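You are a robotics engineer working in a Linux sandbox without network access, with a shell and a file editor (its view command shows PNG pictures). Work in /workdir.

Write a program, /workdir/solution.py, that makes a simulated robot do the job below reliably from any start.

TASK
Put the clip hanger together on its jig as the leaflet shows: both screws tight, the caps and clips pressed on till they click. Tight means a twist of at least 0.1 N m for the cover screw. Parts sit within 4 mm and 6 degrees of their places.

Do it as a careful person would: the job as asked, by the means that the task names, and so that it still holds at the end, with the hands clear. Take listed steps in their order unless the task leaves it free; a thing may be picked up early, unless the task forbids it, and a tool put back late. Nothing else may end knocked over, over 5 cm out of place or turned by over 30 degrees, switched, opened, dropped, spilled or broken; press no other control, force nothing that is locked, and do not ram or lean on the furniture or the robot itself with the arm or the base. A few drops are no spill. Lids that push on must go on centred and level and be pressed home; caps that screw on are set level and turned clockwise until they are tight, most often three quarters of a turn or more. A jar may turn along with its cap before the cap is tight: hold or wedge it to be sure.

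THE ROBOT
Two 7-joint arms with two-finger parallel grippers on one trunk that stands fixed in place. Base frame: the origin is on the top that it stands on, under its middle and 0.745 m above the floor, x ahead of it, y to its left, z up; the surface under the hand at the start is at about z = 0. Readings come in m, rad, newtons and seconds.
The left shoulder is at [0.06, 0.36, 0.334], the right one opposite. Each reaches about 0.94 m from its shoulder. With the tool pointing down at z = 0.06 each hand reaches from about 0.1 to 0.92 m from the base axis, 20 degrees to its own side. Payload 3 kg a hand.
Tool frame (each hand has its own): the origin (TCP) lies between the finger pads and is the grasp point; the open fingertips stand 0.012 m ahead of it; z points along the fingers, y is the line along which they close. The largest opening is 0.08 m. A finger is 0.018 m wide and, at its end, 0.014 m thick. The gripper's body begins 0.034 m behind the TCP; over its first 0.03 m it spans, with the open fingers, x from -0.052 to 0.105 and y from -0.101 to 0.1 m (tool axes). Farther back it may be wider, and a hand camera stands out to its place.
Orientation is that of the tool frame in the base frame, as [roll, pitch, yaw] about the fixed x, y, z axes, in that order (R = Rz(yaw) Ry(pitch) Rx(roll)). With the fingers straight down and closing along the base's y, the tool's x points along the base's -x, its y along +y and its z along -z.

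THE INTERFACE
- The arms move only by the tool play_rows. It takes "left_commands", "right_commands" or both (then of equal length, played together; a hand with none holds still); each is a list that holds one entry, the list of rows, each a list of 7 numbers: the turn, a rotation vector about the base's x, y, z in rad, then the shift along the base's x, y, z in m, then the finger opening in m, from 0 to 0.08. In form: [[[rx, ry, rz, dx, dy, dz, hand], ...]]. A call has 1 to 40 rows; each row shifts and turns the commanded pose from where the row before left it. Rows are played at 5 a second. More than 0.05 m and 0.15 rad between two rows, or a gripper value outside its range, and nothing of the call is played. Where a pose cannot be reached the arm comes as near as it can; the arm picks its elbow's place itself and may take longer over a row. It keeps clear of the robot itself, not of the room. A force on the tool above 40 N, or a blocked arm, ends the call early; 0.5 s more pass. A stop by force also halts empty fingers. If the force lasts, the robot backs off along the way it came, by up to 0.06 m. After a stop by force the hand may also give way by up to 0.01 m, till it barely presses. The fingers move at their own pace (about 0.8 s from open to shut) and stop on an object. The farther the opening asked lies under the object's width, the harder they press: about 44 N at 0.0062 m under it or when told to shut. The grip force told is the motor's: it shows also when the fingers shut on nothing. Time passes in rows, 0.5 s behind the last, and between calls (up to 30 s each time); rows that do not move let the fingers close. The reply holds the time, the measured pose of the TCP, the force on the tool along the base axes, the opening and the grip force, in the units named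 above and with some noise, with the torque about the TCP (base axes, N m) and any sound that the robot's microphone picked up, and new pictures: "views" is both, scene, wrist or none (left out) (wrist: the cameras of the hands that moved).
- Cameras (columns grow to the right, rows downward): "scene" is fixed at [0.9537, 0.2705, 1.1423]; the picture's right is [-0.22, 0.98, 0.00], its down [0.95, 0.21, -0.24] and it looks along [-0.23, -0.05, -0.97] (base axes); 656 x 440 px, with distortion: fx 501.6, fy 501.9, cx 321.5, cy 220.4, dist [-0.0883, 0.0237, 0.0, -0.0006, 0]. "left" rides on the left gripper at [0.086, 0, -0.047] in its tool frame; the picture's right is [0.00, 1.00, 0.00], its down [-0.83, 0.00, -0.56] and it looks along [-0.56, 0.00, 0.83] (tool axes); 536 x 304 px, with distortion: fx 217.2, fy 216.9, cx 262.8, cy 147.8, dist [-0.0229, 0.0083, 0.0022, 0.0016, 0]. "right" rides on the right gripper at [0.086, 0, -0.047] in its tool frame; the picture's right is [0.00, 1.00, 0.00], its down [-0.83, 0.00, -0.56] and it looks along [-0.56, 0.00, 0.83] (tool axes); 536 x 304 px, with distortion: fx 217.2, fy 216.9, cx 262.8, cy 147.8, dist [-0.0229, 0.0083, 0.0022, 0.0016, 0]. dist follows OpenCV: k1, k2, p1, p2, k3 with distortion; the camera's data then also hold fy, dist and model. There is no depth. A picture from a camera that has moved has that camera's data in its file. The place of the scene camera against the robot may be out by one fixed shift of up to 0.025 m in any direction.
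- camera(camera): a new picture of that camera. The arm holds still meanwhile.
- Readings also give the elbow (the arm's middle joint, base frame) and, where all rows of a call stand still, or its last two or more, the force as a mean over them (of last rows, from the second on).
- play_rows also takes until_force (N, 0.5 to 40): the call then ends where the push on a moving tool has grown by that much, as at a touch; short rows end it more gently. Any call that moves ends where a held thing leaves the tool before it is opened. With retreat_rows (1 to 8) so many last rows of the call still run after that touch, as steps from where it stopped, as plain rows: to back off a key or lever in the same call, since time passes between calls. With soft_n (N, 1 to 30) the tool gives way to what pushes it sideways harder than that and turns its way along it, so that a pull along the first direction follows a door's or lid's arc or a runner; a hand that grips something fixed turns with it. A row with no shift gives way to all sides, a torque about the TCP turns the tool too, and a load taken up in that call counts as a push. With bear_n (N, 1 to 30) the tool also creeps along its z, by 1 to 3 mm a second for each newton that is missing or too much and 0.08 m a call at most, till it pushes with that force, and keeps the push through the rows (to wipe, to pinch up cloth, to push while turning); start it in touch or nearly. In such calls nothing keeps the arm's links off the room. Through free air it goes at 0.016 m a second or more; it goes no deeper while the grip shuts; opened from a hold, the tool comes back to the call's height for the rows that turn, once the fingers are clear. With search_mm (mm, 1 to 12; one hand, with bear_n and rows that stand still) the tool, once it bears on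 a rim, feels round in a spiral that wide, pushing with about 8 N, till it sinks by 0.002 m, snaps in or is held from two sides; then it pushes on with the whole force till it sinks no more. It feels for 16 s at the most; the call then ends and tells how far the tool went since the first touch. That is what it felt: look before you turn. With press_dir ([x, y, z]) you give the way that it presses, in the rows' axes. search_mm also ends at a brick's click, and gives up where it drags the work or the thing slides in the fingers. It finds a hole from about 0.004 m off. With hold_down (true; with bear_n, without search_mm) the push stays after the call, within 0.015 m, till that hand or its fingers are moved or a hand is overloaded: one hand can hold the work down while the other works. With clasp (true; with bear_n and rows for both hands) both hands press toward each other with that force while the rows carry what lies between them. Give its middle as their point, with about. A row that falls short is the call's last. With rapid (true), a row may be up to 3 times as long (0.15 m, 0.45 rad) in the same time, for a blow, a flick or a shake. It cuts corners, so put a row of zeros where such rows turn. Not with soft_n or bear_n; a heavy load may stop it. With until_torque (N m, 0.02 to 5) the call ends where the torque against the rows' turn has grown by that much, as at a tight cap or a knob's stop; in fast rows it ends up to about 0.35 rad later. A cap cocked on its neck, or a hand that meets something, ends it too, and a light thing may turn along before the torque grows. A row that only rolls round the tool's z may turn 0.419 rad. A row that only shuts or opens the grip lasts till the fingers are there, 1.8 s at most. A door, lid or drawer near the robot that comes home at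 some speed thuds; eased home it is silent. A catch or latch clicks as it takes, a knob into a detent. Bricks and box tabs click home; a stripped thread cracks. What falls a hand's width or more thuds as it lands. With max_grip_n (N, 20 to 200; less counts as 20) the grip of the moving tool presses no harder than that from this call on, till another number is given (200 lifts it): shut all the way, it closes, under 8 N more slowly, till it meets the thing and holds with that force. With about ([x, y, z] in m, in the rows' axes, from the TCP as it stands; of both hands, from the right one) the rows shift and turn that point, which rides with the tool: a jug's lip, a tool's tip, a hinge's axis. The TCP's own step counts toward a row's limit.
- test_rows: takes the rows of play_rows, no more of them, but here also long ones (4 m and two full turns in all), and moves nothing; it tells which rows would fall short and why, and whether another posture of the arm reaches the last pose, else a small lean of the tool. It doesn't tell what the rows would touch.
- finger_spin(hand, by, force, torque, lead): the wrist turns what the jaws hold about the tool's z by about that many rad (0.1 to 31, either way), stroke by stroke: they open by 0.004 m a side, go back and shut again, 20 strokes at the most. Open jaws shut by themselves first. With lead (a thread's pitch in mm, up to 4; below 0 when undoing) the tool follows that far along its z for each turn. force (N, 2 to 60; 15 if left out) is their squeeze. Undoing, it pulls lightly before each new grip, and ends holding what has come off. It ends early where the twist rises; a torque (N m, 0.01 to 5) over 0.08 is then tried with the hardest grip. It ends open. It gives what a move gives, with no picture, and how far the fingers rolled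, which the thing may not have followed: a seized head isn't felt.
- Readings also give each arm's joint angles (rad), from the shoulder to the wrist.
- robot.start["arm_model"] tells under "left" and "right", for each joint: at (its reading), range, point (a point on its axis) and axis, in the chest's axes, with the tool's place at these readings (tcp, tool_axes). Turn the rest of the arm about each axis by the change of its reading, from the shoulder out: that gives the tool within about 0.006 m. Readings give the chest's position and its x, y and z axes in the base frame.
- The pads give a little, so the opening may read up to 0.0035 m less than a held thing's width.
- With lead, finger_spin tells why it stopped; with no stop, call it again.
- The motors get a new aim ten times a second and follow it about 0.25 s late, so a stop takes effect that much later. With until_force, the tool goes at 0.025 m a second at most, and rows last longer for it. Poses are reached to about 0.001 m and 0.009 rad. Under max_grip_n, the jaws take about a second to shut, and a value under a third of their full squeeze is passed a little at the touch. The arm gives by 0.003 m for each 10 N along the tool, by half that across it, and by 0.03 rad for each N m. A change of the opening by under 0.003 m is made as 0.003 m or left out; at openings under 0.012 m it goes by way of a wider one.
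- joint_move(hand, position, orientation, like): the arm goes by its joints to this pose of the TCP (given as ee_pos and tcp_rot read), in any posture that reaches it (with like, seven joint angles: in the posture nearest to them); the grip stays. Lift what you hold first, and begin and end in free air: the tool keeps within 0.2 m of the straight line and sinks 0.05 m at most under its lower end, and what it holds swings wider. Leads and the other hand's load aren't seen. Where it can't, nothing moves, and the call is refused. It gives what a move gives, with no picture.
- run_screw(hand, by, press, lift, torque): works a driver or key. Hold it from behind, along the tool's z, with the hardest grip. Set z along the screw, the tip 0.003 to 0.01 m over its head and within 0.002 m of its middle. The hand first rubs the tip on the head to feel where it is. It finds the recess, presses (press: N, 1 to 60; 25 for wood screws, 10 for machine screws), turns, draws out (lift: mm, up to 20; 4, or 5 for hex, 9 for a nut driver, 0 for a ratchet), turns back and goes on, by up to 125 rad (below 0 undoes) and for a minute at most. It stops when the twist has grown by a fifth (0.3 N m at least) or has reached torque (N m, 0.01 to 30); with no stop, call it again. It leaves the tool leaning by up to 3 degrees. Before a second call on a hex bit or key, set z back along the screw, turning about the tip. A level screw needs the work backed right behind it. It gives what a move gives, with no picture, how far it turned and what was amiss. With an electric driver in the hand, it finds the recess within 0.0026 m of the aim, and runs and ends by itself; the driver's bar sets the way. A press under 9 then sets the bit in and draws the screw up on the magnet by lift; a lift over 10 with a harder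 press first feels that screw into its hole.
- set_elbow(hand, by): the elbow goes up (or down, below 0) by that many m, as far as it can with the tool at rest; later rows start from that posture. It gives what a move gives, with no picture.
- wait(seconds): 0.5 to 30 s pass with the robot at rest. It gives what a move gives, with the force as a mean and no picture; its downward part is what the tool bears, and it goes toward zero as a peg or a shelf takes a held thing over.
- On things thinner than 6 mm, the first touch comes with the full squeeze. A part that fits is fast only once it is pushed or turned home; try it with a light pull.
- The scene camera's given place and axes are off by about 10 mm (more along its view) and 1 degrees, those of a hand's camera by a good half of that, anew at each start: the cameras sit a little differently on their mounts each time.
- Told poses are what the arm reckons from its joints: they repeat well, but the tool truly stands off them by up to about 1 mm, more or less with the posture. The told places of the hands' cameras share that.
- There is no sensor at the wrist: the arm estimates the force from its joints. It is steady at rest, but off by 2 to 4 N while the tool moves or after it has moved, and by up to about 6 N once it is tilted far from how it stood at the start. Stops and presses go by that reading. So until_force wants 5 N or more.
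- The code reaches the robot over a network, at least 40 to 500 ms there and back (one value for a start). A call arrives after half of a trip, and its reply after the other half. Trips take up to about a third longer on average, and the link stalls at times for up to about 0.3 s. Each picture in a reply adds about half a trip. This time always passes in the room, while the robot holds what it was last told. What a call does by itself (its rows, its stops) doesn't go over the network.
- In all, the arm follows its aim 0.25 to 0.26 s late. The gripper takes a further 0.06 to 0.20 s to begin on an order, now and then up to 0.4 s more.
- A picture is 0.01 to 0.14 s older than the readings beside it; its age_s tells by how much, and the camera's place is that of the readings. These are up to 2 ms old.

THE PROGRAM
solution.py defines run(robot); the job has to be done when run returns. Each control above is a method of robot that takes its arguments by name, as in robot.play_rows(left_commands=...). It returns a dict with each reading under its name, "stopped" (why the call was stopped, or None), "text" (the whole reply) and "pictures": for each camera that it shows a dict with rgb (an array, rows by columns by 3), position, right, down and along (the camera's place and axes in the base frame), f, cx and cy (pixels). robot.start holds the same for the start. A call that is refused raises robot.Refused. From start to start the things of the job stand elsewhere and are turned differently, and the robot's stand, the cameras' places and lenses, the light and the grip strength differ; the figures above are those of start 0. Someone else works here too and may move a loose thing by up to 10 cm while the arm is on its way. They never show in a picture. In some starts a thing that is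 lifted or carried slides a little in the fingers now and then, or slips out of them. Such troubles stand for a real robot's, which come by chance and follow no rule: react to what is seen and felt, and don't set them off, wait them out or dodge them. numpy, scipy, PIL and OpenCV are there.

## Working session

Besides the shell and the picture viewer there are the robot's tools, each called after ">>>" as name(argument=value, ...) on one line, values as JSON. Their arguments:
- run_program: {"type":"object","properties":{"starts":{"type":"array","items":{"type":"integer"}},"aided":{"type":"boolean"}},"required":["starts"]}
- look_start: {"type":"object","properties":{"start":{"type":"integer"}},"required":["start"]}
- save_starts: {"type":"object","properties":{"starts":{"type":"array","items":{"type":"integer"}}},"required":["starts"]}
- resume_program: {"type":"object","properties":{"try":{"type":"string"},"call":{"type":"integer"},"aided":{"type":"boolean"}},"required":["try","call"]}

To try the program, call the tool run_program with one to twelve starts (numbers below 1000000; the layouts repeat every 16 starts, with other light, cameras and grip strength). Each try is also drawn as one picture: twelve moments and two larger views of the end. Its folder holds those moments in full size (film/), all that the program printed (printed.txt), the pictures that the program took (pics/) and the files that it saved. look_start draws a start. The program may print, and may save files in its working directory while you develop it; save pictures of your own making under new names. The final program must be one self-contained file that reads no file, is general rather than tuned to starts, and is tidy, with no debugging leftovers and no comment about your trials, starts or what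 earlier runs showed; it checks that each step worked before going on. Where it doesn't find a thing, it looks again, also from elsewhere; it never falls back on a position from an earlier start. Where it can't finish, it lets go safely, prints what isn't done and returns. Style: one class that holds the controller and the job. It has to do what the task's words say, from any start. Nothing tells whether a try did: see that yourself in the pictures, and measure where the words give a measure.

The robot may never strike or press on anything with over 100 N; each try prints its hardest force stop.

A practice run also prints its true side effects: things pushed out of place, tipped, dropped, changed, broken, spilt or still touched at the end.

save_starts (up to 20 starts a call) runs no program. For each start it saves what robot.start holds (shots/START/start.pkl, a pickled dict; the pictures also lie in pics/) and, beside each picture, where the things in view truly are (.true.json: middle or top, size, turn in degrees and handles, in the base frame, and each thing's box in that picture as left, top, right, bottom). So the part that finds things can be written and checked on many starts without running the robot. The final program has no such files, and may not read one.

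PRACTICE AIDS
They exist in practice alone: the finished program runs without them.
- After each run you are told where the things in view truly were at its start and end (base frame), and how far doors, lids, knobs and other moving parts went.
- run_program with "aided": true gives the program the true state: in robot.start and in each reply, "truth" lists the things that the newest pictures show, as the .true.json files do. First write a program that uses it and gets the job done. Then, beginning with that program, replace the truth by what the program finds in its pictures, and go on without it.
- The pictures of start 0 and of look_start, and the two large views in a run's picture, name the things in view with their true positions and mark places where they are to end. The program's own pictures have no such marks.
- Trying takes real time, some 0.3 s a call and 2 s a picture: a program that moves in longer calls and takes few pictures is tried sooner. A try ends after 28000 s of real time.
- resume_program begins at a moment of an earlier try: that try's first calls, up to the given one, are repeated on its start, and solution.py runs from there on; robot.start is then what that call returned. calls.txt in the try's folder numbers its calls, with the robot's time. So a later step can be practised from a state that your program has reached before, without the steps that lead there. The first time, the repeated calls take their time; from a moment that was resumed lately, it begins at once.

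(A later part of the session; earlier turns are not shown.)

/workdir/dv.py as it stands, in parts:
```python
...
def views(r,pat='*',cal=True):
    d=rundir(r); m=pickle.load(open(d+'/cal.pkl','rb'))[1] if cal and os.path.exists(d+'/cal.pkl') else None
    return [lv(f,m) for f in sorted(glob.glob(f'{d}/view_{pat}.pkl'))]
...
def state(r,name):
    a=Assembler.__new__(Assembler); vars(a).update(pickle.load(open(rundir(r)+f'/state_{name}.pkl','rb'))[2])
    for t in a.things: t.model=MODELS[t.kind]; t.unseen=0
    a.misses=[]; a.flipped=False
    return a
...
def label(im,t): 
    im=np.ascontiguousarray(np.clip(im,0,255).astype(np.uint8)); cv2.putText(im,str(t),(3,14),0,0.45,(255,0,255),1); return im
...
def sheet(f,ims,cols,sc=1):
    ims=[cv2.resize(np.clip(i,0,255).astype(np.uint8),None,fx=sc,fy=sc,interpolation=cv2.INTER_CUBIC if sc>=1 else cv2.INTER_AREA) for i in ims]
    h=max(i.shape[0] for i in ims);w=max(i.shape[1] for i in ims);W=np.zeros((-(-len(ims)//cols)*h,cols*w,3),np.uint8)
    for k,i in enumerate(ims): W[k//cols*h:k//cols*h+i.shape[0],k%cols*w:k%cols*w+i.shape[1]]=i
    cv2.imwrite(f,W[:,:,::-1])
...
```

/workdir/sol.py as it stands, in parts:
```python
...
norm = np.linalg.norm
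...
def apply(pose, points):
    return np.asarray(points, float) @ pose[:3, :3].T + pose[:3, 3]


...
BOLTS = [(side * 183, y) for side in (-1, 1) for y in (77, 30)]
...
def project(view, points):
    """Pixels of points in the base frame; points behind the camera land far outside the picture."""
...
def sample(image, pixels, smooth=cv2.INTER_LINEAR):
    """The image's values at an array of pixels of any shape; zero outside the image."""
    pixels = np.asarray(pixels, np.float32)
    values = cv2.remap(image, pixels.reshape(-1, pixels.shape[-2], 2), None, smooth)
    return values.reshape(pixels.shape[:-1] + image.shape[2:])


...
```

```bash
cd /workdir && cat src/d_vision.py
```

```text
RED = np.float32([1, 0, 0])
YELLOW = np.float32([0.7, 0.7, -1.4])
TINTS = {"bar": np.float32([2, -2, 0])}


def colours(rgb, cast):
    """Maps from 0 to 1 of the work's colours in a picture with this colour cast."""
    rgb = cv2.GaussianBlur(rgb, (0, 0), 0.7) + 4
    warm = np.log(rgb[..., 0] / rgb[..., 1]) - cast[0]
    yellow = np.log(rgb[..., 1] / rgb[..., 2]) - cast[1]
    light = rgb.mean(2)
    warm = np.maximum(warm, 0.19 * ramp(rgb[..., 0], 240, 255) * ramp(yellow, 0.15, 0.3) - (rgb[..., 0] < 240))
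    brass = ramp(yellow - 2 * warm + ramp(rgb[..., 1], 220, 245), 0.12, 0.26) * ramp(warm, -0.1, -0.04)
    brass *= ramp(yellow, 0.2, 0.35) * ramp(light, 25, 40)
    brown = ramp(1.2 * warm - yellow, -0.06, 0.03)
    wood = np.float32(ramp(warm, 0.04, 0.11) * ramp(yellow, 0.14, 0.26) * ramp(light, 25, 45) * (1 - brown))
    maps = {"green": ramp(-warm, 0.08, 0.16) * ramp(yellow, 0.03, 0.1) * ramp(light, 15, 25),
            "wood": wood * (1 - brass),
            "brass": brass,
            "wire": cv2.morphologyEx(wood, cv2.MORPH_TOPHAT, np.ones((7, 7))),
            "brown": brown * ramp(warm, 0.1, 0.22) * ramp(-warm, -0.8, -0.65),
            "red": ramp(warm - yellow, 0.3, 0.45) * ramp(light, 15, 25),
            "print": ramp(-warm, 0.0, 0.06) * ramp(yellow, 0.04, 0.1),
            "grey": ramp(-np.hypot(warm, yellow), -0.16, -0.08)}
    return {name: np.float32(image) for name, image in maps.items()}


def cast_of(rgb):
    """The colour cast of a picture, from its greyest pixels."""
    rgb = cv2.blur(rgb, (3, 3)).reshape(-1, 3) + 4
    chroma = -np.diff(np.log(rgb[(rgb.mean(1) > 55) & (rgb.mean(1) < 200)]))
    cast = np.zeros(2)
    for reach in (0.22, 0.12, 0.06):
        cast = np.median(chroma[norm(chroma - cast, axis=1) < reach], axis=0)
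    return cast


def masked(view, things, margin):
    """The view without the pixels that show these things, or lie within about margin mm of them."""
    clear = view.clear.copy()
    for thing in things:
        distance = norm(apply(thing.pose, thing.model.middle) - view.pose[:3, 3])
        grown = min(int(2 * margin * view.matrix[0, 0] / distance), 60)
        for prism in thing.model.prisms:
            hull = shadow(view, apply(thing.pose, prism))
            cv2.fillConvexPoly(clear, hull, 0)
            cv2.polylines(clear, [hull], True, 0, grown + 1)
    return SimpleNamespace(**{**vars(view), "clear": clear})


def plane(centre, reach, cell, z):
    """A square grid of points on the level plane at height z; x grows with the column and y with the row."""
    steps = np.arange(-reach, reach + cell, cell)
    return np.stack(np.broadcast_arrays(centre[0] + steps[None], centre[1] + steps[:, None], z), -1)


def match(flat, template, grid, yaws):
    """Slides and turns a template over a map on a grid; returns the best score and its pose."""
    middle = (len(template) - 1) / 2
    trials = []
    for yaw in yaws:
        turned = cv2.warpAffine(template, cv2.getRotationMatrix2D((middle, middle), -yaw, 1), template.shape)
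        _, score, _, (column, row) = cv2.minMaxLoc(cv2.filter2D(flat, -1, turned, borderType=cv2.BORDER_CONSTANT))
        trials.append((score, frame(*grid[row, column, :2], 0, yaw)))
    return best_of(trials)


def stencil(outlines, cell, band=6.0, slack=2.0):
    """A template that is positive inside the outlines and negative in a band around them; a perfect fit gives 1."""
    fine = cell / 3
    half = 3 * int((max(norm(outline, axis=1).max() for outline in outlines) + slack + band) / cell + 2) + 1
    inside = np.zeros((2 * half + 1,) * 2, np.uint8)
    for outline in outlines:
        cv2.fillPoly(inside, [np.round((np.array(outline) / fine + half) * 16).astype(np.int32)], 1, shift=4)
    away = ndimage.distance_transform_edt(1 - inside) * fine
    around = (away > slack) & (away <= slack + band)
    weights = np.float32(0.5 * inside / inside.sum() - 0.5 * around / around.sum())
    return 9 * cv2.resize(weights, None, fx=1 / 3, fy=1 / 3, interpolation=cv2.INTER_AREA)


def evidence(view, kind):
    return np.minimum(sum(view.maps[colour] for colour in MODELS[kind].colours), 1)


def mosaic(views, images, grid):
    """The images laid out on the grid; where they overlap, the one that looks straight down counts most."""
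    total, weights = 0, 1e-9
    for view, image in zip(views, images):
        pixels = project(view, grid)
        steepness = (view.pose[2, 3] / norm(grid - view.pose[:3, 3], axis=2)) ** 8
        weight = np.float32(steepness * (sample(view.clear, pixels) > 0.99))
        total, weights = total + weight * sample(image, pixels), weights + weight
    return np.float32(total / weights)


def gradient(image):
    return np.dstack([cv2.Scharr(np.float32(image), -1, *axis) / 32 for axis in ((1, 0), (0, 1))])


def slopes(rgb, clear):
    """The direction in which a picture gets darker, fading out where it is nearly even."""
    field = -gradient(cv2.GaussianBlur(np.log(rgb[..., 2] + rgb[..., 0] + 20), (0, 0), 0.9))
    return np.float32(field / np.hypot(norm(field, axis=2), 0.04)[..., None] * clear[..., None])


def spot_colour(views, kind, centre, reach, floor, cell, yaws=None):
    """The likeliest pose of a part that lies at the height floor, by its colour, after its score."""
    part = MODELS[kind]
    images = [2 * evidence(view, kind) - 1 for view in views]
    grid = plane(centre, reach + part.size / 2, cell, floor)
    flat = np.minimum(*(mosaic(views, images, grid + (0, 0, z)) for z in part.levels))
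    template = stencil([np.array(outline) - part.middle[:2] for outline in part.face], cell)
    if yaws is None:
        yaws = np.linspace(0, part.turn, int(part.turn * part.size / cell / 200) + 1, endpoint=False)
    score, pose = match(flat, template, grid, yaws)
    return score, pose @ shift(*-part.middle[:2], floor)


def spot_clip(view, centre, reach, floor):
    """The likeliest pose of a clip, by how much darker it gets all round its grey top, after its score."""
    part, cell = MODELS["clip"], 1.25
    grid = plane(centre, reach + part.size / 2, cell, floor + part.levels[1])
    pixels = project(view, grid)
    grey = cv2.dilate(sample(view.maps["grey"], pixels), np.ones((3, 3)))
    seen = cv2.erode(np.float32(sample(view.clear, pixels) > 0.99), np.ones((5, 5)))
    field = slopes(np.abs(sample(view.rgb, pixels)), seen * grey)
    outflow = gradient(field[..., 0])[..., 0] + gradient(field[..., 1])[..., 1]
    outline = np.array(part.face[0]) - part.middle[:2]
    inside = np.maximum(stencil([outline], cell), 0)
    template = inside / inside.max() * cell / cv2.arcLength(np.float32(outline), True)
    score, pose = match(outflow, template, grid, range(0, 180, 5))
    return score, pose @ shift(*-part.middle[:2], floor)


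def spot_screw(view, centre, reach, floor):
    """The likeliest place of a screw, as a small grey speck on a bright ground, after its score."""
    grid = plane(centre, reach + 20, 1.0, floor + 6)
    pixels = project(view, grid)
    seen = np.float32(sample(view.clear, pixels) > 0.99)
    rgb, grey = sample(view.rgb, pixels), cv2.dilate(sample(view.maps["grey"], pixels), np.ones((5, 5)))
    bright = max(np.percentile(view.rgb[..., 2], 75), 50)
    field = gradient(cv2.GaussianBlur(rgb[..., 2] / bright, (0, 0), 1.0))
    x, y = np.moveaxis(field, 2, 0) * cv2.erode(seen, np.ones((7, 7))) * grey
    a, b, c = (cv2.GaussianBlur(product, (0, 0), 4.0) for product in (x * x, x * y, y * y))
    strength = np.sqrt(np.maximum((a + c) / 2 - np.hypot((a - c) / 2, b), 0))
    lit = cv2.blur((rgb.max(2) > 0.45 * bright) * seen, (41, 41)) / np.maximum(cv2.blur(seen, (41, 41)), 0.1)
    _, score, _, (column, row) = cv2.minMaxLoc(strength * ramp(lit, 0.45, 0.6))
    return 10 * score, shift(*grid[row, column, :2], floor) @ LYING


def silhouette(view, part, pose):
    """Edge samples, in the part's frame, along its outline as the camera sees it."""
    eye = apply(inv(pose), view.pose[:3, 3])
    hulls, samples = [], []
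    for prism in part.prisms:
        pixels = np.float32(project(view, apply(pose, prism)))
        ring = cv2.convexHull(pixels, returnPoints=False).ravel()
        hulls.append(pixels[ring])
        for a, b in zip(ring, np.roll(ring, -1)):
            tangent = unit(prism[b] - prism[a])
            normal = unit(np.cross(tangent, prism[a] - eye))
            normal *= np.sign(normal @ (prism[a] - prism.mean(0)))
            count = min(round(norm(pixels[b] - pixels[a]) / 4 + 0.2), 40)
            samples += [[*(prism[a] + (k + 0.5) / count * (prism[b] - prism[a])), *normal, *tangent] for k in range(count)]
    samples = np.array(samples).reshape(-1, 9)
    beside = project(view, apply(pose, samples[:, :3] + 0.8 * samples[:, 3:6]))
    return samples[[all(cv2.pointPolygonTest(hull, tuple(pixel), False) < 0 for hull in hulls) for pixel in beside]]


def flanks(view, part, pose):
    """Edge samples, in the part's frame, along both sides of its rods as the camera sees them."""
    eye = apply(inv(pose), view.pose[:3, 3])
    samples = []
    for a, b, radius in part.rods:
        along = unit(np.subtract(b, a))
        for point in np.linspace(a, b, max(int(norm(np.subtract(b, a)) / 4), 2) + 2)[1:-1]:
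            normal = unit(np.cross(along, point - eye))
            samples += [[*(point + side * radius * normal), *(side * normal), *along] for side in (-1, 1)]
    return np.array(samples)


def layers_of(view, kind, pose):
    """What fit needs to find a part in a view."""
    part = MODELS[kind]
    layers = [(view, view.rgb @ TINTS.get(kind, RED), part.edges)]
    return layers + [(view, view.rgb @ YELLOW, flanks(view, part, pose))] if part.rods else layers


def traced(view, edges, pose):
    """The pixels of edge samples, with the directions along the edge and outward across it."""
    pixels, ahead, outside = (project(view, apply(pose, edges[:, :3] + step))
                              for step in (0, 0.2 * edges[:, 6:], 0.2 * edges[:, 3:6]))
    along = unit(ahead - pixels)
    across = along[:, ::-1] * [1, -1]
    return pixels, along, across * np.sign(((outside - pixels) * across).sum(1))[:, None]


def search(views, edges, poses, reach, step):
    """Tries the poses at level shifts up to reach; returns the one whose edges show best."""
    offsets = plane((0, 0), reach, step, 0).reshape(-1, 3)
    fields = [slopes(view.rgb, view.clear) for view in views]
    trials = []
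    for pose in poses:
        scores = np.zeros(len(offsets))
        for view, field in zip(views, fields):
            pixels = project(view, apply(pose, edges[:, :3]) + offsets[:, None])
            scores += (sample(field, pixels) * traced(view, edges, pose)[2]).sum((1, 2))
        trials.append((scores.max(), shift(*offsets[scores.argmax()]) @ pose))
    return best_of(trials)[1]


def find_edges(view, image, edges, pose, reach):
    """Seeks each edge sample, bright inside and dark outside, within reach pixels along its normal.

    Returns the pixels found, the normals in the picture, the contrast and whether the sample is in sight.
    """
    pixels, along, across = traced(view, edges, pose)
    steps = np.arange(-reach - 0.75, reach + 0.76, 0.25)
    line = pixels[:, None] + steps[:, None] * across[:, None]
    profile = sum(sample(image, line + side * along[:, None], cv2.INTER_CUBIC) for side in (-0.7, 0, 0.7)) / 3
    fall = profile[:, :-4] - profile[:, 4:]
    peaks = np.where((fall[:, 1:-1] >= fall[:, :-2]) & (fall[:, 1:-1] >= fall[:, 2:]), fall[:, 1:-1], 0)
    index = (peaks * (1 - 0.4 * (steps[3:-3] / reach) ** 2)).argmax(1)
    rows = np.arange(len(edges))
    before, top, after = (fall[rows, index + k] for k in range(3))
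    offset = steps[3:-3][index] + np.clip(0.125 * (before - after) / np.minimum(before - 2 * top + after, -1e-6),
                                          -0.25, 0.25)
    seen = sample(view.clear, line).min(1) > 0.99
    return pixels + offset[:, None] * across, across, peaks[rows, index] * seen, seen


def misfit(view, edges, pose, found):
    """How many pixels each edge that was found lies from where the pose puts it."""
    pixels, across, contrast, _ = found
    return ((project(view, apply(pose, edges[:, :3])) - pixels) * across).sum(1)[contrast > 4]


def fit(layers, pose, spread, reaches):
    """Refines a pose by edges; layers holds triples of a view, an image of it and the edge samples to seek there.

    spread tells how far each of the pose's six numbers may be off, along the thing's own axes.
    Returns the pose and the share of the edges in sight that agree with it.
    """
    spread = np.array(spread, float)
    x = np.zeros(6)
    for reach in reaches:
        found = [find_edges(view, image, edges, pose @ nudge(np.eye(4), x), reach) for view, image, edges in layers]

        def residuals(x):
            trial = pose @ nudge(np.eye(4), x)
            return np.concatenate([misfit(view, edges, trial, each) for (view, _, edges), each in zip(layers, found)]
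                                  + [x / spread])

        x = least_squares(residuals, x, loss="cauchy", f_scale=0.25 * max(reach, 2), x_scale=spread, max_nfev=10).x
    errors = np.abs(residuals(x)[:-6])
    return pose @ nudge(np.eye(4), x), ramp(-errors, -1.3, -0.3).sum() / max(sum(seen.sum() for *_, seen in found), 8)


def calibrate(views, guesses, rough):
    """Fits the camera's error on its mount and the jig's place to pictures of the jig's blocks."""
    edges = MODELS["jig"].edges
    spread = np.array([6, 6, 10, 1, 1, 1, 20, 20, 5.0])
    found = []
    for view, guess in zip(views, guesses):
        own, _ = fit([(view, view.rgb @ RED, edges)], guess, (30, 30, 10, 3, 3, 5), (5, 3, 2, 1.5))
        found.append(find_edges(view, view.rgb @ RED, edges, own, 1.5))

    def jig_at(x):
        return rough @ frame(x[6], x[7], 0, x[8])

    def residuals(x):
        for view in views:
            view.pose = view.told @ nudge(np.eye(4), x[:6])
        return np.concatenate([misfit(view, edges, jig_at(x), each) for view, each in zip(views, found)]
                              + [0.5 * x / spread])

    x = np.zeros(9)
    for loss in ("linear", "soft_l1"):
        x = least_squares(residuals, x, loss=loss, f_scale=0.3, x_scale=spread).x
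    return nudge(np.eye(4), x[:6]), jig_at(x), np.median(np.abs(residuals(x)))


def find_leaflet(views, jig):
    """Finds the leaflet on its stand, somewhere behind the jig, by the green panels on its paper."""
    spots = np.array([(u, v) for u in range(-203, 204, 14) for v in range(4, 270, 12)], float)
    inside = np.any([[cv2.pointPolygonTest(np.float32(panel), tuple(spot), False) > 0 for spot in spots]
                     for panel in PANELS], axis=0)
    weights = np.where(inside, 1 / inside.sum(), -1 / (~inside).sum())
    face = np.c_[spots[:, 0], spots[:, 1] * 0.5, 6 + spots[:, 1] * 0.866]
    maps = [cv2.GaussianBlur(view.maps["print"] * view.clear, (0, 0), 1.5) for view in views]
    best = jig @ shift(0, 270)
    for reach, step, turn in ((360, 12, 6), (18, 4, 1.5), (6, 2, 0.5)):
        steps = np.arange(-reach, reach + 1, step)
        offsets = np.array([(x, y, 0) for x in steps for y in steps if abs(y) < 200], float)
        trials = []
        for yaw in turn * np.arange(-6, 7):
            points = apply(best, offsets[:, None] + apply(spin(z=yaw), face))
            scores = sum(sample(image, project(view, points)) @ weights for view, image in zip(views, maps))
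            trials.append((scores.max(), best @ frame(*offsets[scores.argmax()], yaw)))
        score, best = best_of(trials)
    return score, best


def spot(views, kind, centre, reach, floor):
    """The likeliest pose of a part within reach of the centre, after its score."""
    if MODELS[kind].colours:
        cell = np.clip(reach / 200, 1.0, 3.0) if MODELS[kind].size < 200 else 2.0 + (reach > 200)
        return spot_colour(views, kind, centre, reach, floor, cell)
    finder = spot_clip if kind == "clip" else spot_screw
    return best_of([finder(view, *((centre, reach) if reach < 330 else (view.pose[:2, 3], 330)), floor)
                    for view in views])


def refine(views, kind, pose, spread):
    """A part's exact pose from a rough one, and the share of its edges that agree with it."""
    part = MODELS[kind]
    share = 0
    if part.colours:
        images = [100 * cv2.GaussianBlur(evidence(view, kind), (0, 0), 0.8) for view in views]
        for reaches in ((9, 6), (4, 2)):
            pose, share = fit([(view, image, silhouette(view, part, pose)) for view, image in zip(views, images)],
                              pose, spread, reaches)
    if part.edges is not None:
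        pose, share = fit([layer for view in views for layer in layers_of(view, kind, pose)], pose, spread, (4, 2.5, 1.5))
    return pose, share


def detail(image):
    return cv2.GaussianBlur(image, (0, 0), 1.6) - cv2.GaussianBlur(image, (0, 0), 4.6)


def screw_likeness(flat, ray, pose):
    """How much each place of a map, half a mm to a cell, looks like a bright screw in its own dark shade."""
    half = 32

    def drawn(prisms):
        mask = np.zeros((2 * half + 1,) * 2, np.uint8)
        for points in (apply(pose, prism) for prism in prisms):
            outline = points[:, :2] - (points[:, 2:] - LYING_AXIS) * ray[:2] / ray[2]
            cv2.fillConvexPoly(mask, cv2.convexHull(np.int32(16 * (2 * outline + half))), 1, shift=4)
        return mask

    body = drawn(MODELS["screw"].prisms)
    recess = drawn([[(x, y, 15) for x, y in disc(0, 0, 9)]] if ray @ pose[:3, 2] < 0 else [])
    window = np.float32(cv2.distanceTransform(1 - body, cv2.DIST_L2, 5) < 8)
    template = detail(np.float32(ramp(cv2.distanceTransform(body, cv2.DIST_L2, 5), 0.6, 4.2) * (1 - recess / 2))) * window
    energy = cv2.matchTemplate(flat * flat, window, cv2.TM_CCORR) + 0.05 * window.sum()
    return cv2.matchTemplate(flat, template / norm(template), cv2.TM_CCORR) / np.sqrt(energy)


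def refine_screw(views, middle, floor, rest):
    """The pose of a screw that rests so near the middle, after how well it matches."""
    grid = plane(middle, 25, 0.5, floor + LYING_AXIS + 1.6)
    rays = [np.r_[middle[:2], floor + LYING_AXIS] - view.pose[:3, 3] for view in views]
    flats = []
    for view in views:
        pixels = project(view, grid)
        flat = detail(np.log(sample(view.rgb, pixels, cv2.INTER_CUBIC).mean(2).clip(0) + 20)) * sample(view.clear, pixels)
        flats.append(flat / np.hypot(flat, 0.08))
    yaw = 0
    for changes in (range(0, 360, 12), range(-9, 10, 3)):
        trials = []
        for change in changes:
            pose = spin(z=yaw + change) @ rest
            likeness = np.mean([screw_likeness(flat, ray, pose) for flat, ray in zip(flats, rays)], axis=0)
            _, score, _, (column, row) = cv2.minMaxLoc(likeness)
            trials.append((score, grid[row + 32, column + 32, :2], yaw + change))
        score, place, yaw = best_of(trials)
    return score, frame(*place, floor, yaw) @ rest


def patch(view, pose, points):
    """The picture's brightness at points in a thing's frame, and whether nearly all of them are in sight."""
    pixels = project(view, apply(pose, points))
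    return sample(view.rgb, pixels, cv2.INTER_CUBIC).mean(-1).clip(0) + 5, sample(view.clear, pixels).mean() > 0.9


def darkness(views, pose):
    """How dark a brass plate is where the cover has its outer holes and the yoke has pins, from 0 to 1."""
    trials = [(-np.inf, 0)]
    for view in views:
        patches = [patch(view, pose, plane((x, 0), 7, 0.5, 4)) for x in (-46, 46)]
        if all(seen for _, seen in patches):
            trials.append((-norm(view.pose[:3, 3] - pose[:3, 3]),
                           1 - np.mean([np.percentile(light, 3) / np.median(light) for light, _ in patches])))
    return best_of(trials)[1]


def jaw_sign(view, pose):
    """Above zero if a clip has its jaw where its pose puts it, below zero if at the other end.

    The jaw's half is the shorter one, and from the side it shows a dark band over a bright line.
    """
    eye = apply(inv(pose), view.pose[:3, 3])
    rises = []
    for low in (-37, -5):
        light, seen = patch(view, pose, np.array([[(np.sign(eye[0]) * 12, low + y, z) for y in range(23)]
                                                  for z in np.arange(12, 0, -0.5)]))
        profile = np.log(np.median(light, axis=1))
        rises.append((profile - np.minimum.accumulate(profile)).max() if seen else np.nan)
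    offsets = np.linspace(-3, 3, 61)
    light, seen = patch(view, pose, np.array([[(x, y - 10, 14) for x in range(-8, 9)] for y in offsets]))
    groove = offsets[ndimage.gaussian_filter1d(light.mean(1), 4).argmin()] * seen
    aside = abs(eye[0]) > 12 + eye[2] / 5
    return aside * np.nan_to_num(rises[0] - rises[1]) - 0.5 * groove * (abs(groove) < 2.5)
```

```bash
cd /workdir && cat src/h_pick.py
```

```text
    # ------------------------------------------------------------ taking and carrying

    def missed(self, pose):
        """How often a grip or a resting place like this one has come to nothing."""
        return sum(norm(gap(pose, miss)[:3]) < 12 and norm(gap(pose, miss)[3:]) < 20 for miss in self.misses)

    def has_room(self, pose, opening, width, relief):
        fingers = np.vstack([self.fingers(opening), self.fingers(width)])
        return self.depth(relief[2], apply(pose, fingers)) < 0 and self.depth(relief[7], apply(pose, BODY)) < -4

    def can_reach(self, hand, pose, relief):
        return self.is_clear(hand, pose, relief) and self.posture(hand, shift(z=30) @ pose) is not None

    def fitters(self, seats):
        """The hands that reach as far as these seats."""
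        return [hand for hand in HANDS if self.distance(hand, seats[0]) < 760]

    def best_seat(self, hand, hold, seats, relief):
        """Of the seats on which the hand can fit a part that it holds so, the easiest for its wrist; or None."""
        seats = sorted(seats, key=lambda seat: abs(self.twist(hand, seat @ hold.pose) - self.bearing(hand, seat)))
        return next((seat for seat in seats if hold.suits and self.distance(hand, seat @ hold.pose) < 770
                     and self.can_reach(hand, seat @ hold.pose, relief)), None)

    def best_hold(self, thing, seats, hands, relief, direct=False):
        """The best way to take the thing, or None; seat is set if the hand can go on to fit it there."""
        best = None
        for hold in thing.model.holds:
            if best and hold.cost >= best.cost or direct and not hold.suits:
                continue
            pose = thing.pose @ hold.pose
            for hand in hands if self.has_room(pose, hold.opening, hold.width, relief) else ():
                if self.can_reach(hand, pose, relief):
                    seat = self.best_seat(hand, hold, seats, relief)
                    detour = 0 if seat is not None else 4 if hand in self.fitters(seats) else 4.8
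                    cost = hold.cost + detour + 1.5 * self.missed(thing.pose @ hold.spot) + self.distance(hand, pose) / 1000
                    if (not best or cost < best.cost) and not (direct and seat is None):
                        best = SimpleNamespace(hand=hand, hold=hold, seat=seat, cost=cost, flipped=self.flipped)
        return best

    def plan(self, thing, seats, hands=HANDS):
        """The best hold with room to spare, else one that only just has room, else one with the wrist flipped."""
        for flipped, caution in product((False, True), (1, 0)):
            self.flipped = flipped
            plan = self.best_hold(thing, seats, hands, self.relief(thing, caution))
            self.flipped = False
            if plan:
                return plan
        return None

    def measure(self, thing, pose, views):
        """A loose part's exact pose from a rough one, after the share of its edges that agree with it."""
        kind = thing.kind
        views = [self.hide_others(view, kind, thing, False) for view in views]
        if kind == "screw":
            middle = apply(pose, thing.model.middle)
            return best_of([refine_screw(views, middle, floor, rest) for rest in (LYING, PROPPED)
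                            for floor in self.floors(kind, shift(*middle), 9)])
        if kind == "cap":
            pose, share = refine(views, kind, pose, LEVEL)
            return share, shift(*pose[:3, 3])
        pose, share = refine(views, kind, pose, FREE)
        floor = min(self.floors(kind, pose), key=lambda floor: abs(floor - pose[2, 3]))
        if kind != "hook" and tilt_of(pose) < (25 if kind == "bar" else 8) and abs(pose[2, 3] - floor) < 6:
            flat, flat_share = refine(views, kind, frame(*pose[:2, 3], floor, yaw_of(pose)), LEVEL)
            if flat_share > share - 0.1:
                return flat_share, flat
        return share, pose

    def inspect(self, hand, thing):
        """Looks closely at a loose part and notes how it lies; returns the views, none if it isn't there."""
        kind, middle = thing.kind, apply(thing.pose, thing.model.middle)
        yaw, pitch = self.bearing(hand, thing.pose) + 110 * thing.unseen, 20
        if kind in ACROSS:
            yaw, pitch = yaw + wrap(2 * (yaw_of(thing.pose) + ACROSS[kind] - yaw)) / 2, 0 if kind == "clip" else 20
        views = self.look(hand, middle, NEAR.get(kind, 130), yaw, pitch)
        if kind == "screw" and views:
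            views += self.look(hand, middle, 110, yaw_of(views[0].hand) + (-90 if hand == "left" else 90), 5)
        for work in (True, False) if views else ():
            poses = [pose for pose in (self.seek(views, kind, middle, 60, thing, work), thing.pose) if pose is not None]
            share, pose = best_of([self.measure(thing, pose, views) for pose in poses])
            if share > (0.46 if kind == "screw" else 0.55):
                thing.pose = pose @ frame(0, -20, 0, 180) if kind == "clip" and jaw_sign(views[0], pose) < 0 else pose
                return views
        thing.unseen += 1
        return []

    def find_again(self, hand, thing):
        """Seeks a part that is not where it was: first round that place, then on the whole table."""
        middle = apply(thing.pose, thing.model.middle)
        for turn in (0, 70):
            views = self.look(hand, middle, 280, self.bearing(hand, thing.pose) + turn)
            pose = self.seek(views, thing.kind, middle, 200, thing)
            if pose is not None:
                thing.pose = pose
                return
        self.survey()

    def set_fingers(self, hand, opening):
        self.play(hand, [self.aim[hand]], opening)

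    def ease(self, hand):
        """Takes the pressure off after a touch."""
        self.move(hand, shift(z=max(self.force(hand)[2], 0) / STIFFNESS) @ self.aim[hand])

    def is_unmoved(self, thing, view):
        if thing.kind == "screw":
            share, pose = self.measure(thing, thing.pose, [view])
            seen, noted = (project(view, apply(each, thing.model.middle)) for each in (pose, thing.pose))
            return share > 0.3 and norm(seen - noted) < 15
        layers = layers_of(self.hide_others(view, thing.kind, thing, False), thing.kind, thing.pose)
        return fit(layers, thing.pose, (2, 2, 1, 1, 1, 1), (6, 3, 1.5))[1] > 0.5

    def note_held(self, hand, thing, pose):
        """Notes the thing as lying so in the hand's frame, and where it comes from."""
        self.held[hand] = SimpleNamespace(thing=thing, pose=pose, width=self.width(hand), source=self.hand(hand) @ pose)

    def pick(self, hand, thing, hold, views):
        """Grips the thing, if a last look finds it unmoved; returns whether it is in the hand."""
        planned = thing.pose @ hold.pose
        self.travel(hand, shift(z=45) @ planned, hold.opening)
        view = self.snap(hand)
        if not self.is_unmoved(thing, view):
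            return False
        _, thing.pose = self.measure(thing, thing.pose, views + [view])
        goal = thing.pose @ hold.pose
        if norm(gap(planned, goal)[3:]) > 15:
            return False
        self.move(hand, shift(z=15 if self.flipped else 30) @ goal)
        if self.move(hand, goal, 4, until_force=8):
            self.ease(hand)
        x, _, z = (inv(goal) @ self.hand(hand))[:3, 3]
        if z < 2.5:
            self.set_fingers(hand, 0)
            if -hold.play - 2 < self.width(hand) - hold.width < hold.play and self.width(hand) > 1.5:
                self.note_held(hand, thing, shift(-x, 0, -z) @ hold.grasp)
                return True
            self.set_fingers(hand, hold.opening)
        self.move(hand, shift(z=30) @ goal)
        return False

    def pick_flipped(self, hand, thing, hold, views):
        """Picks a thing close to the hand's own shoulder: the wrist swings over where there is most room, and back."""
        heights, above = self.relief()[12], shift(z=45) @ thing.pose @ hold.pose

        def danger(swing):
            shapes = [self.bulk(hand, angles) for angles in swing]
            shapes += [apply(pose, BODY) for pose in self.line(hand, self.links(hand, swing[-1])[0], above)]
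            return sum(max(self.depth(heights, points) + 30, 0) for points in shapes)

        swing = min((SWING + (turn, 0, 0, 0, 0, 0, 0) for turn in (0, -0.2, 0.2, -0.4, 0.4, -0.7, -1, -1.3)), key=danger)
        if not self.carry(hand, self.links(hand, swing[0])[0]):
            return False
        self.move_joints(hand, swing[-1])
        self.flipped, entry = True, self.aim[hand]
        self.pick(hand, thing, hold, views)
        for goal in (shift(z=15) @ self.aim[hand], entry, entry):
            with suppress(InterruptedError):
                self.move(hand, goal)
        self.flipped = False
        for angles in swing[-2:0:-1]:
            with suppress(self.robot.Refused):
                self.move_joints(hand, angles)
        self.move_joints(hand, swing[0])
        return self.held[hand] is not None

    def let_go(self, hand, spare=8.0):
        """Opens the fingers and lifts the hand off."""
        held, self.held[hand] = self.held[hand], None
        held.thing.pose = self.hand(hand) @ held.pose
        self.set_fingers(hand, max(held.width + spare, 14))
        self.move(hand, shift(z=30) @ self.aim[hand], 10)

    def check_hold(self, hand):
        """Breaks off the step if the part has left the hand, and notes it as lying below."""
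        held = self.held[hand]
        if held and abs(self.width(hand) - held.width) > min(2.5, held.width / 2):
            self.let_go(hand)
            floor = self.height_at(self.heights(self.work()), apply(held.thing.pose, held.thing.model.middle))
            held.thing.pose = frame(*held.thing.pose[:2, 3], floor, yaw_of(held.thing.pose))
            raise InterruptedError(f"the {held.thing.kind} slipped out")

    def carry(self, hand, goal):
        """Takes the held part to the hand's goal; returns whether it arrived."""
        return any(not self.travel(hand, goal) for _ in range(3))

    def free_places(self, hand, relief):
        """Poses on and round the jig in which the held part would lie flat and clear, the handiest first."""
        thing, now, grasp = self.held[hand].thing, self.aim[hand], inv(self.held[hand].pose)
        rest = LYING if thing.kind == "screw" else shift(*-thing.model.middle[:2])
        spots = np.array([(x, y, 0) for x in range(-400, 401, 20) for y in range(-130, 211, 20)], float)
        ground, places = np.minimum(self.heights([self.jig]), PLATE_TOP), []
        for yaw in range(0, 360, 30):
            points = spots[:, None] + apply(spin(z=yaw) @ rest, thing.model.skin)
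            low = self.height_at(ground, apply(self.jig.pose, points)).min(1)
            high = self.height_at(relief[12], apply(self.jig.pose, points)).max(1)
            inside = np.all(np.abs(points[..., :2] - (0, 40)) < (430, 190), axis=(1, 2))
            free = inside & (low == high)
            for (x, y, _), floor in zip(spots[free], low[free]):
                pose = self.jig.pose @ frame(x, y, floor, yaw) @ rest
                turn = abs(self.twist(hand, pose @ grasp) - self.twist(hand, now))
                places.append((norm(pose[:2, 3] - thing.pose[:2, 3]) / 100 + turn / 90 + (floor == 0), pose))
        return [pose for _, pose in sorted(places, key=lambda place: place[0])]

    def resting_places(self, hand, seats):
        """Free places from which a hand that reaches the seat can take the held part, if possible so as to suit it."""
        held, relief = self.held[hand], self.relief()
        kind, fitters = held.thing.kind, self.fitters(seats)
        demands = [(True, 12)] * (kind == "screw") + [(True, 3), (False, 3)]
        for (direct, doubt), pose in product(demands, self.free_places(hand, relief)):
            near = [other for other in fitters if self.distance(other, pose) < 730]
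            if near and not self.missed(pose) and self.can_reach(hand, pose @ inv(held.pose), relief):
                landings = (self.thing(kind, nudge(pose, (0, 0, 0, 0, 0, turn))) for turn in (0, -doubt, doubt))
                if all(self.best_hold(landing, seats, near, relief, direct) for landing in landings):
                    yield pose

    def put_down(self, hand, pose):
        goal = pose @ inv(self.held[hand].pose)
        if self.carry(hand, shift(z=14) @ goal):
            if self.move(hand, shift(z=-4) @ goal, 2, until_force=6):
                self.ease(hand)
            self.let_go(hand)

    def ferry(self, hand, seats):
        """Lays the held part down where it can be taken anew, or else where it came from."""
        thing = self.held[hand].thing
        for pose in chain(islice(self.resting_places(hand, seats), 3), [self.held[hand].source]):
            self.misses.append(pose)
            self.put_down(hand, pose)
            if not self.held[hand]:
                return
        raise RuntimeError(f"the {thing.kind} could not be laid down")

    def take(self, kind, seats):
        """Gets a loose part of this kind into a hand that can fit it; returns that hand and its seat."""
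        for _ in range(12):
            loose = [thing for thing in self.things if thing.kind == kind and not thing.fitted]
            if not loose:
                self.survey()
                continue
            in_the_way = [thing for thing in loose if norm(gap(thing.pose, seats[0])[:2]) < 30]
            plans = [(self.plan(thing, seats), thing) for thing in in_the_way or loose]
            plan, thing = min(plans, key=lambda pair: pair[0].cost if pair[0] else np.inf)
            hand = plan.hand if plan else self.nearest(thing.pose)
            views = self.inspect(hand, thing)
            if not views:
                self.find_again(hand, thing)
                continue
            plan = self.plan(thing, seats, [hand])
            if not plan:
                continue
            if not (self.pick_flipped if plan.flipped else self.pick)(hand, thing, plan.hold, views):
                self.misses.append(thing.pose @ plan.hold.spot)
            elif plan.seat is None:
                self.ferry(hand, seats)
            else:
                return hand, plan.seat
        raise RuntimeError(f"the {kind} could not be taken")
```

```bash
cd /workdir && cat src/i_fit.py; cat x_dev.py; cat build.py
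```

```text
    # ------------------------------------------------------------ fitting parts

    def work(self):
        return [self.jig] + [thing for thing in self.things if thing.fitted]

    def part(self, kind):
        return next(thing for thing in self.work() if thing.kind == kind)

    def layer(self, view, thing, heights):
        """What fit needs to find those edges of a thing that nothing hides."""
        edges = carried(thing.pose, thing.model.edges)
        rays = unit(view.pose[:3, 3] - edges[:, :3])
        starts = edges[:, :3] + edges[:, 3:6] * 0.7 + (0, 0, 1.5)
        points = starts[:, None] + rays[:, None] * np.arange(0, 70, 1.5)[:, None]
        free = np.all(self.height_at(heights, points) < points[..., 2], axis=1)
        return view, view.rgb @ TINTS.get(thing.kind, RED), thing.model.edges[free]

    def locate(self, view, things):
        """The move that takes these things from where they are noted to where the view shows them."""
        heights = self.heights(self.lying())
        layers = [(view, image, carried(inv(self.jig.pose) @ thing.pose, edges)) for thing in things
                  if thing.model.edges is not None for _, image, edges in [self.layer(view, thing, heights)] if len(edges)]
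        pose, share = fit(layers, self.jig.pose, (2, 2, 1, 0.3, 0.3, 0.5), (4, 2.5, 1.5))
        return pose @ inv(self.jig.pose)

    def measure_held(self, hand, view):
        """Notes how a long part lies in the hand, in which it may have slid down and tipped."""
        held = self.held[hand]
        layers = [(view, image, carried(held.pose, edges))
                  for _, image, edges in layers_of(view, held.thing.kind, view.hand @ held.pose)]
        trials = [(0.55, held.pose)]
        for slides in ([(0, 0)], [(z, pitch) for z in (-2, -5, -8) for pitch in (-4, 0, 4)]):
            for z, pitch in slides:
                for reaches in ((4, 2, 1.5), (7, 4, 2, 1.5)):
                    pose, share = fit(layers, view.hand @ shift(z=z) @ spin(y=pitch), (2, 1, 1.5, 0.5, 3, 1), reaches)
                    slide = norm(gap(np.eye(4), inv(view.hand) @ pose) / (1, 1, 4, 1, 2, 1))
                    pose = inv(view.hand) @ pose @ held.pose
                    if slide < 6 and apply(pose, held.thing.model.skin)[:, 2].max() > -TIP:
                        trials.append((share - 0.03 * slide, pose))
            if best_of(trials)[0] > 0.65:
                break
        _, held.pose = best_of(trials)
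        held.thing.pose = view.hand @ held.pose

    def aim_at(self, hand, seat):
        """The hand's pose that puts its part on the seat, by a picture that shows both."""
        view = self.snap(hand)
        if self.held[hand].thing.model.size > 100:
            self.measure_held(hand, view)
        seen = self.locate(masked(view, [self.held[hand].thing], 2), self.work()) @ seat
        return frame(*seen[:2, 3], seat[2, 3], yaw_of(seen)) @ inv(self.held[hand].pose)

    def settle(self, hand, goal):
        """Comes down to the goal, always from the same side because the joints stick, and makes good what is amiss."""
        out = unit(np.r_[goal[:2, 3] - self.shoulder(hand)[:2], 0])
        aside = np.r_[-3 * out[1], 3 * out[0], 10, 1.5 * out[:2], 2]
        target = goal
        for _ in range(2):
            self.play(hand, self.line(hand, self.aim[hand], nudge(target, aside))
                      + [nudge(target, share * aside) for share in (1, 0.6, 0.3, 0.1, 0, 0)])
            error = gap(self.hand(hand), goal)
            if norm(error[:2]) < 0.45 and norm(error[3:5]) < 0.4 and abs(error[5]) < 0.25:
                break
            target = nudge(self.aim[hand], error)

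    def lower(self, hand, goal, beyond, force=7.0):
        """Goes straight down till it touches; returns how far the hand then is above the goal."""
        drop = self.hand(hand)[2, 3] - goal[2, 3] + beyond
        touched = self.move(hand, shift(z=-drop) @ self.aim[hand], 1.2, until_force=force)
        height = self.hand(hand)[2, 3] - goal[2, 3]
        if touched:
            self.ease(hand)
        return height

    def feel(self, hand, goal, reach=3.0, force=10.0):
        """Feels round for the way down; returns how far the hand then is above the goal."""
        self.play(hand, [self.aim[hand]] * 2, bear_n=force, search_mm=reach, press_dir=[0, 0, -1])
        self.aim[hand] = self.hand(hand)
        return self.hand(hand)[2, 3] - goal[2, 3]

    def insert(self, hand, seat, depth):
        """Lowers the held part onto its seat, whose guides it meets that far above; returns whether it is there."""
        for _ in range(3):
            if not self.carry(hand, shift(z=depth + 25) @ seat @ inv(self.held[hand].pose)):
                return False
            goal = self.aim_at(hand, seat)
            self.move(hand, shift(z=depth + 6) @ goal)
            goal = self.aim_at(hand, seat)
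            self.settle(hand, shift(z=depth + 3) @ goal)
            height = self.lower(hand, goal, 4)
            for _ in range(2):
                if height > 2 and not self.clicked:
                    height = self.feel(hand, goal)
            held = self.held[hand]
            astray = drift(apply(held.pose, held.thing.model.skin), self.hand(hand), goal)
            if self.clicked or height < max(depth / 3, 2.5) and astray < 6:
                return True
            self.move(hand, shift(z=depth + 6) @ goal, 5)
        return False

    def press(self, hand, slant):
        """Pushes down ever harder, and toward the hook by the share slant of that, till it clicks."""
        rest, start, total = self.force(hand) * (1, 1, 0), self.hand(hand), np.zeros(3)
        for _ in range(24):
            force = self.force(hand) - rest
            step = np.r_[(force[:2] + slant * max(force[2], 0) * self.jig.pose[:2, 1]) / 8, -1.2]
            if self.clicked or norm(self.force(hand)) > 37:
                break
            if self.play(hand, [shift(*step) @ self.aim[hand]] * 2):
                return self.ease(hand)
            total += step
        self.move(hand, shift(*-total) @ shift(z=gap(start, self.hand(hand))[2]) @ self.aim[hand], 3)
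        self.aim[hand] = self.hand(hand)

    def review(self, hand, point):
        """Looks at this point of the work and notes where its parts lie now; returns the view."""
        x, y, z = apply(inv(self.jig.pose), point)
        view, = self.look_on_jig(hand, x / 2, y / 2, 170, z=z)
        view.pose = inv(self.locate(view, [self.jig])) @ view.pose
        heights = self.heights(self.lying())
        for thing in self.work()[1:]:
            if thing.model.edges is not None:
                layer = self.layer(view, thing, heights)
                if len(layer[2]) > max(len(thing.model.edges) / 3, 12):
                    thing.pose, _ = fit([layer], thing.pose, LEVEL, (4, 2.5, 1.5))
        return view

    def check(self, hand, thing, seat):
        """Looks whether the part lies on its seat."""
        thing.pose, thing.fitted = seat, True
        view = self.review(hand, apply(seat, thing.model.middle))
        pose, share = fit([self.layer(view, thing, self.heights(self.lying()))], thing.pose, LEVEL, (4, 2.5, 1.5))
        thing.fitted = share > (0.4 if thing.kind == "bar" else 0.55) and drift(thing.model.skin, pose, seat) < 4.5
        return thing.fitted

    def touch(self, hand, point, opening):
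        """Lowers the fingertips onto what stands up to 10 mm above the point; returns how high that is."""
        goal = frame(*point, self.bearing(hand, shift(*point))) @ shift(z=TIP)
        self.park(OTHER[hand])
        self.travel(hand, shift(z=22) @ goal, opening)
        self.settle(hand, shift(z=13) @ goal)
        return self.lower(hand, goal, 3, 6)

    def straddle(self, hand, top, opening=20):
        """Takes the closed fingers from the top of a screw's head, at this height, to its two sides."""
        self.move(hand, shift(z=3) @ self.aim[hand])
        self.set_fingers(hand, opening)
        self.move(hand, shift(z=top + TIP - 3.2 - self.aim[hand][2, 3]) @ self.aim[hand], 2)

    def lift_off(self, hand):
        self.set_fingers(hand, 20)
        self.move(hand, shift(z=12) @ self.aim[hand], 6)

    def pluck(self, hand, thing, top):
        """Lifts out a screw that has not found its thread."""
        self.straddle(hand, top - 3, 28)
        self.set_fingers(hand, 0)
        if self.width(hand) > 3:
            self.note_held(hand, thing, shift(z=-TIP - 9) @ LYING)

    def run_down(self, hand, thing, seat):
        """Turns the screw that is set in its hole till its head is on the cover; returns whether it is."""
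        self.let_go(hand, 6)
        point = (*seat[:2, 3], self.part("cover").pose[2, 3] + 5)
        thing.pose, thing.fitted = seat, True
        cover = self.touch(hand, point, 22)
        self.lift_off(hand)
        heads = [np.inf] * 2
        while True:
            head = self.touch(hand, point, 0) - cover
            if cover > 2.5 or not 4.5 < head < min(9.65, heads[-2] - 0.7):
                break
            heads.append(head)
            self.straddle(hand, point[2] + cover + head)
            self.call("finger_spin", hand=hand, by=min(2 * np.pi * (head - 3.5), 19), force=20, torque=0.08, lead=1)
            self.aim[hand] = self.hand(hand)
            self.lift_off(hand)
            self.unwind(hand)
        if cover < 2.5 and 5 <= head < 8 and len(heads) > 2:
            raise RuntimeError("a screw does not run down")
        if 8 <= head < 14:
            self.pluck(hand, thing, point[2] + cover + head)
        self.move(hand, shift(z=15) @ self.aim[hand], 6)
        thing.fitted = cover < 2.5 and 3 < head < 5
        thing.pose = shift(*point) @ (shift(z=-11) if thing.fitted else LYING)
        return thing.fitted

    def tighten(self, hand, screw):
        """Turns a screw that is run down, with the hardest grip, till it has twice resisted from the start of a stroke."""
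        point, firm = apply(screw.pose, (0, 0, 11)), 0
        for _ in range(3):
            self.straddle(hand, point[2] + self.touch(hand, point, 0))
            start = self.aim[hand]
            for _ in range(4):
                self.move(hand, start @ spin(z=50))
                self.set_fingers(hand, 0)
                gripped = abs(self.width(hand) - 10) < 2.5
                if gripped:
                    firm += "torque" in str(self.move(hand, start @ spin(z=15), until_torque=0.13))
                    self.move(hand, start @ spin(z=-60), until_torque=0.35)
                self.set_fingers(hand, 20)
                if firm >= 2 or not gripped:
                    break
            self.lift_off(hand)
            if firm >= 2:
                return
        raise RuntimeError("a screw did not get tight")

    def leave(self, hand, thing, seat):
        """Lets go of a part that only has to lie on its seat; returns whether it does."""
        self.let_go(hand, 6)
        return self.check(hand, thing, seat)

    def press_top(self, hand, kind, pose):
        """Presses with the closed fingertips on a cap or a clip that lies so."""
        self.touch(hand, apply(pose, (0, 1, 14) if kind == "clip" else (0, 0, 15.5)), 0)
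        self.press(hand, 0.15 * (kind == "clip"))
        self.move(hand, shift(z=20) @ self.aim[hand], 6)

    def snap_on(self, hand, thing, seat):
        """Presses the held part on, with the fingertips if the grip won't do; returns whether it clicked home."""
        with suppress(InterruptedError):
            self.press(hand, 0.3 * (thing.kind == "clip"))
            self.let_go(hand, 6)
        if not self.clicked and self.check(hand, thing, seat):
            self.press_top(hand, thing.kind, seat)
        if self.clicked:
            self.check(hand, thing, shift(z=-2) @ seat)
        thing.fitted = self.clicked
        return thing.fitted

    def is_home(self, cap):
        """Presses on a cap once more; returns whether nothing clicked or popped."""
        self.heard = ""
        self.press_top(self.nearest(cap.pose), "cap", cap.pose)
        return not self.heard
import time as _time
def has(a,k,n=1): return sum(t.kind==k and t.fitted for t in a.things)>=n
for _x in('touch','run_down','snap_on','survey','ferry','tighten','is_home'): trace(_x)
_fp=Assembler.fit_part; _ts=Assembler.tighten_screws; _pr=Assembler.prepare; _times=[]
def _done(self,name):
    self.done=getattr(self,'done',[])+[name]; save(self,name); _times.append('%s %d/%d'%(name,_calls[0],self.reply['time_s']))
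def _fit_part(self,kind,side,depth):
    name=kind.replace(' ','')+{0:'',1:'1',-1:'2'}[side*(' ' not in kind)]
    if name not in self.done: L('STEP',name); _fp(self,kind,side,depth); _done(self,name)
def _tighten(self):
    if 'tight' not in self.done: L('STEP tight'); _ts(self); _done(self,'tight')
_sc=Assembler.secure_caps
def _secure(self):
    self.nsec=getattr(self,'nsec',0)+1; name='secure2' if 'clip2' in self.done and self.nsec>1 else 'secure1'
    if name not in self.done and not(name=='secure1' and 'clip1' in self.done): L('STEP',name); _sc(self); _done(self,name)
Assembler.secure_caps=_secure
def _prepare(self):
    if 'prep' not in getattr(self,'done',[]): _pr(self); _done(self,'prep')
Assembler.fit_part=_fit_part; Assembler.tighten_screws=_tighten; Assembler.prepare=_prepare
def _guard(name):
    f=getattr(Assembler,name)
    def w(self,*x,**k):
        if _calls[0]>LIMIT and not getattr(self,'over',0): self.over=1; raise RuntimeError('call limit')
        return f(self,*x,**k)
    setattr(Assembler,name,w)
LIMIT=1200; _guard('inspect'); _guard('survey')
def run(robot):
    a=restore(robot) if _STATE else Assembler(robot); t0=_time.time(); a.nsec=0; a.heard=''
    try: a.assemble()
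    except Exception as e: L(_tb.format_exc()); print(_tb.format_exc()[-400:])
    L('END',' '.join(_times)); print(_times[-1:],_calls[0],'calls %.0fs real'%(_time.time()-t0))
import sys,glob,pickle,zlib,base64
src=''.join(open(f).read() for f in sorted(glob.glob('/workdir/src/*.py')))
open('/workdir/sol.py','w').write(src)
args=sys.argv[1:]; state='None'
if '-r' in args:
    i=args.index('-r'); a,b=args[i+1].split('_'); d=glob.glob(f'/workdir/runs/{int(a):03d}_start{b}')[0]; raw=open(f'{d}/state_{args[i+2]}.pkl','rb').read()
    print('resume',d.split('/')[-1],'call',pickle.loads(raw)[0]); state=repr(base64.b64encode(zlib.compress(raw)).decode()); args=args[:i]
if args:
    src+='\n\n_STATE='+state+'\n'+open('/workdir/harness.py').read()+'\n\n'+''.join(open(f).read()+'\n' for f in args)
open('/workdir/solution.py','w').write(src)
compile(src,'solution.py','exec')
```

```bash
cd /workdir && python3 build.py && ls -d runs/069_* runs/055_* | tr '\n' ' ' && ls runs/069_start297 | grep view | head -40 | tr '\n' ' ' && cat > t_b.py <<'E'
exec(open('dv.py').read())
ims=[]
for r in ['69_297','69_313','69_291','69_292','69_293','69_295']:
    a=state(r,'prep')
    vs=[v for v in views(r,'*survey*',cal=False)][:12]
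    for side in (-1,1):
        g=np.stack(np.broadcast_arrays(np.arange(side*183-30,side*183+30,.33)[None],np.arange(100,-120,-.33)[:,None],13.),-1)
        G=apply(a.jig.pose,g)
        v=min(vs,key=lambda v:norm(project(v,apply(a.jig.pose,(side*183,20,13))[None])[0]-(268,170)))
        im=np.ascontiguousarray(sample(v.rgb,project(v,G),cv2.INTER_CUBIC).clip(0,255).astype(np.uint8))
        for x,y in BOLTS:
            if x*side>0: cv2.circle(im,(int((x-side*183+30)/.33),int((100-y)/.33)),21,(255,0,255),1)
        ims.append(label(im,r))
sheet('v/a.png',ims,12,0.7)
E
python3 t_b.py
```

```text
runs/055_start253 runs/055_start254 runs/055_start255 runs/055_start256 runs/055_start257 runs/055_start258 runs/055_start259 runs/055_start260 runs/055_start261 runs/055_start263 runs/055_start264 runs/055_start278 runs/069_start291 runs/069_start292 runs/069_start293 runs/069_start295 runs/069_start296 runs/069_start297 runs/069_start298 runs/069_start299 runs/069_start300 runs/069_start301 runs/069_start302 runs/069_start313 view_001_findjig.pkl view_002_findjig.pkl view_003_findjig.pkl view_004_findjig.pkl view_005_prepare.pkl view_006_prepare.pkl view_007_prepare.pkl view_008_prepare.pkl view_009_calibrate.pkl view_010_calibrate.pkl view_011_calibrate.pkl view_012_calibrate.pkl view_013_calibrate.pkl view_014_calibrate.pkl view_015_calibrate.pkl view_016_calibrate.pkl view_017_calibrate.pkl view_018_calibrate.pkl view_019_calibrate.pkl view_020_calibrate.pkl view_021_calibrate.pkl view_022_calibrate.pkl view_023_survey.pkl view_024_survey.pkl view_025_survey.pkl view_026_survey.pkl view_027_survey.pkl view_028_survey.pkl view_029_survey.pkl view_030_survey.pkl view_031_survey.pkl view_032_survey.pkl view_033_survey.pkl view_034_survey.pkl view_035_inspect.pkl view_036_pick.pkl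 view_037_aimat.pkl view_038_aimat.pkl view_039_review.pkl view_040_inspect.pkl 
```

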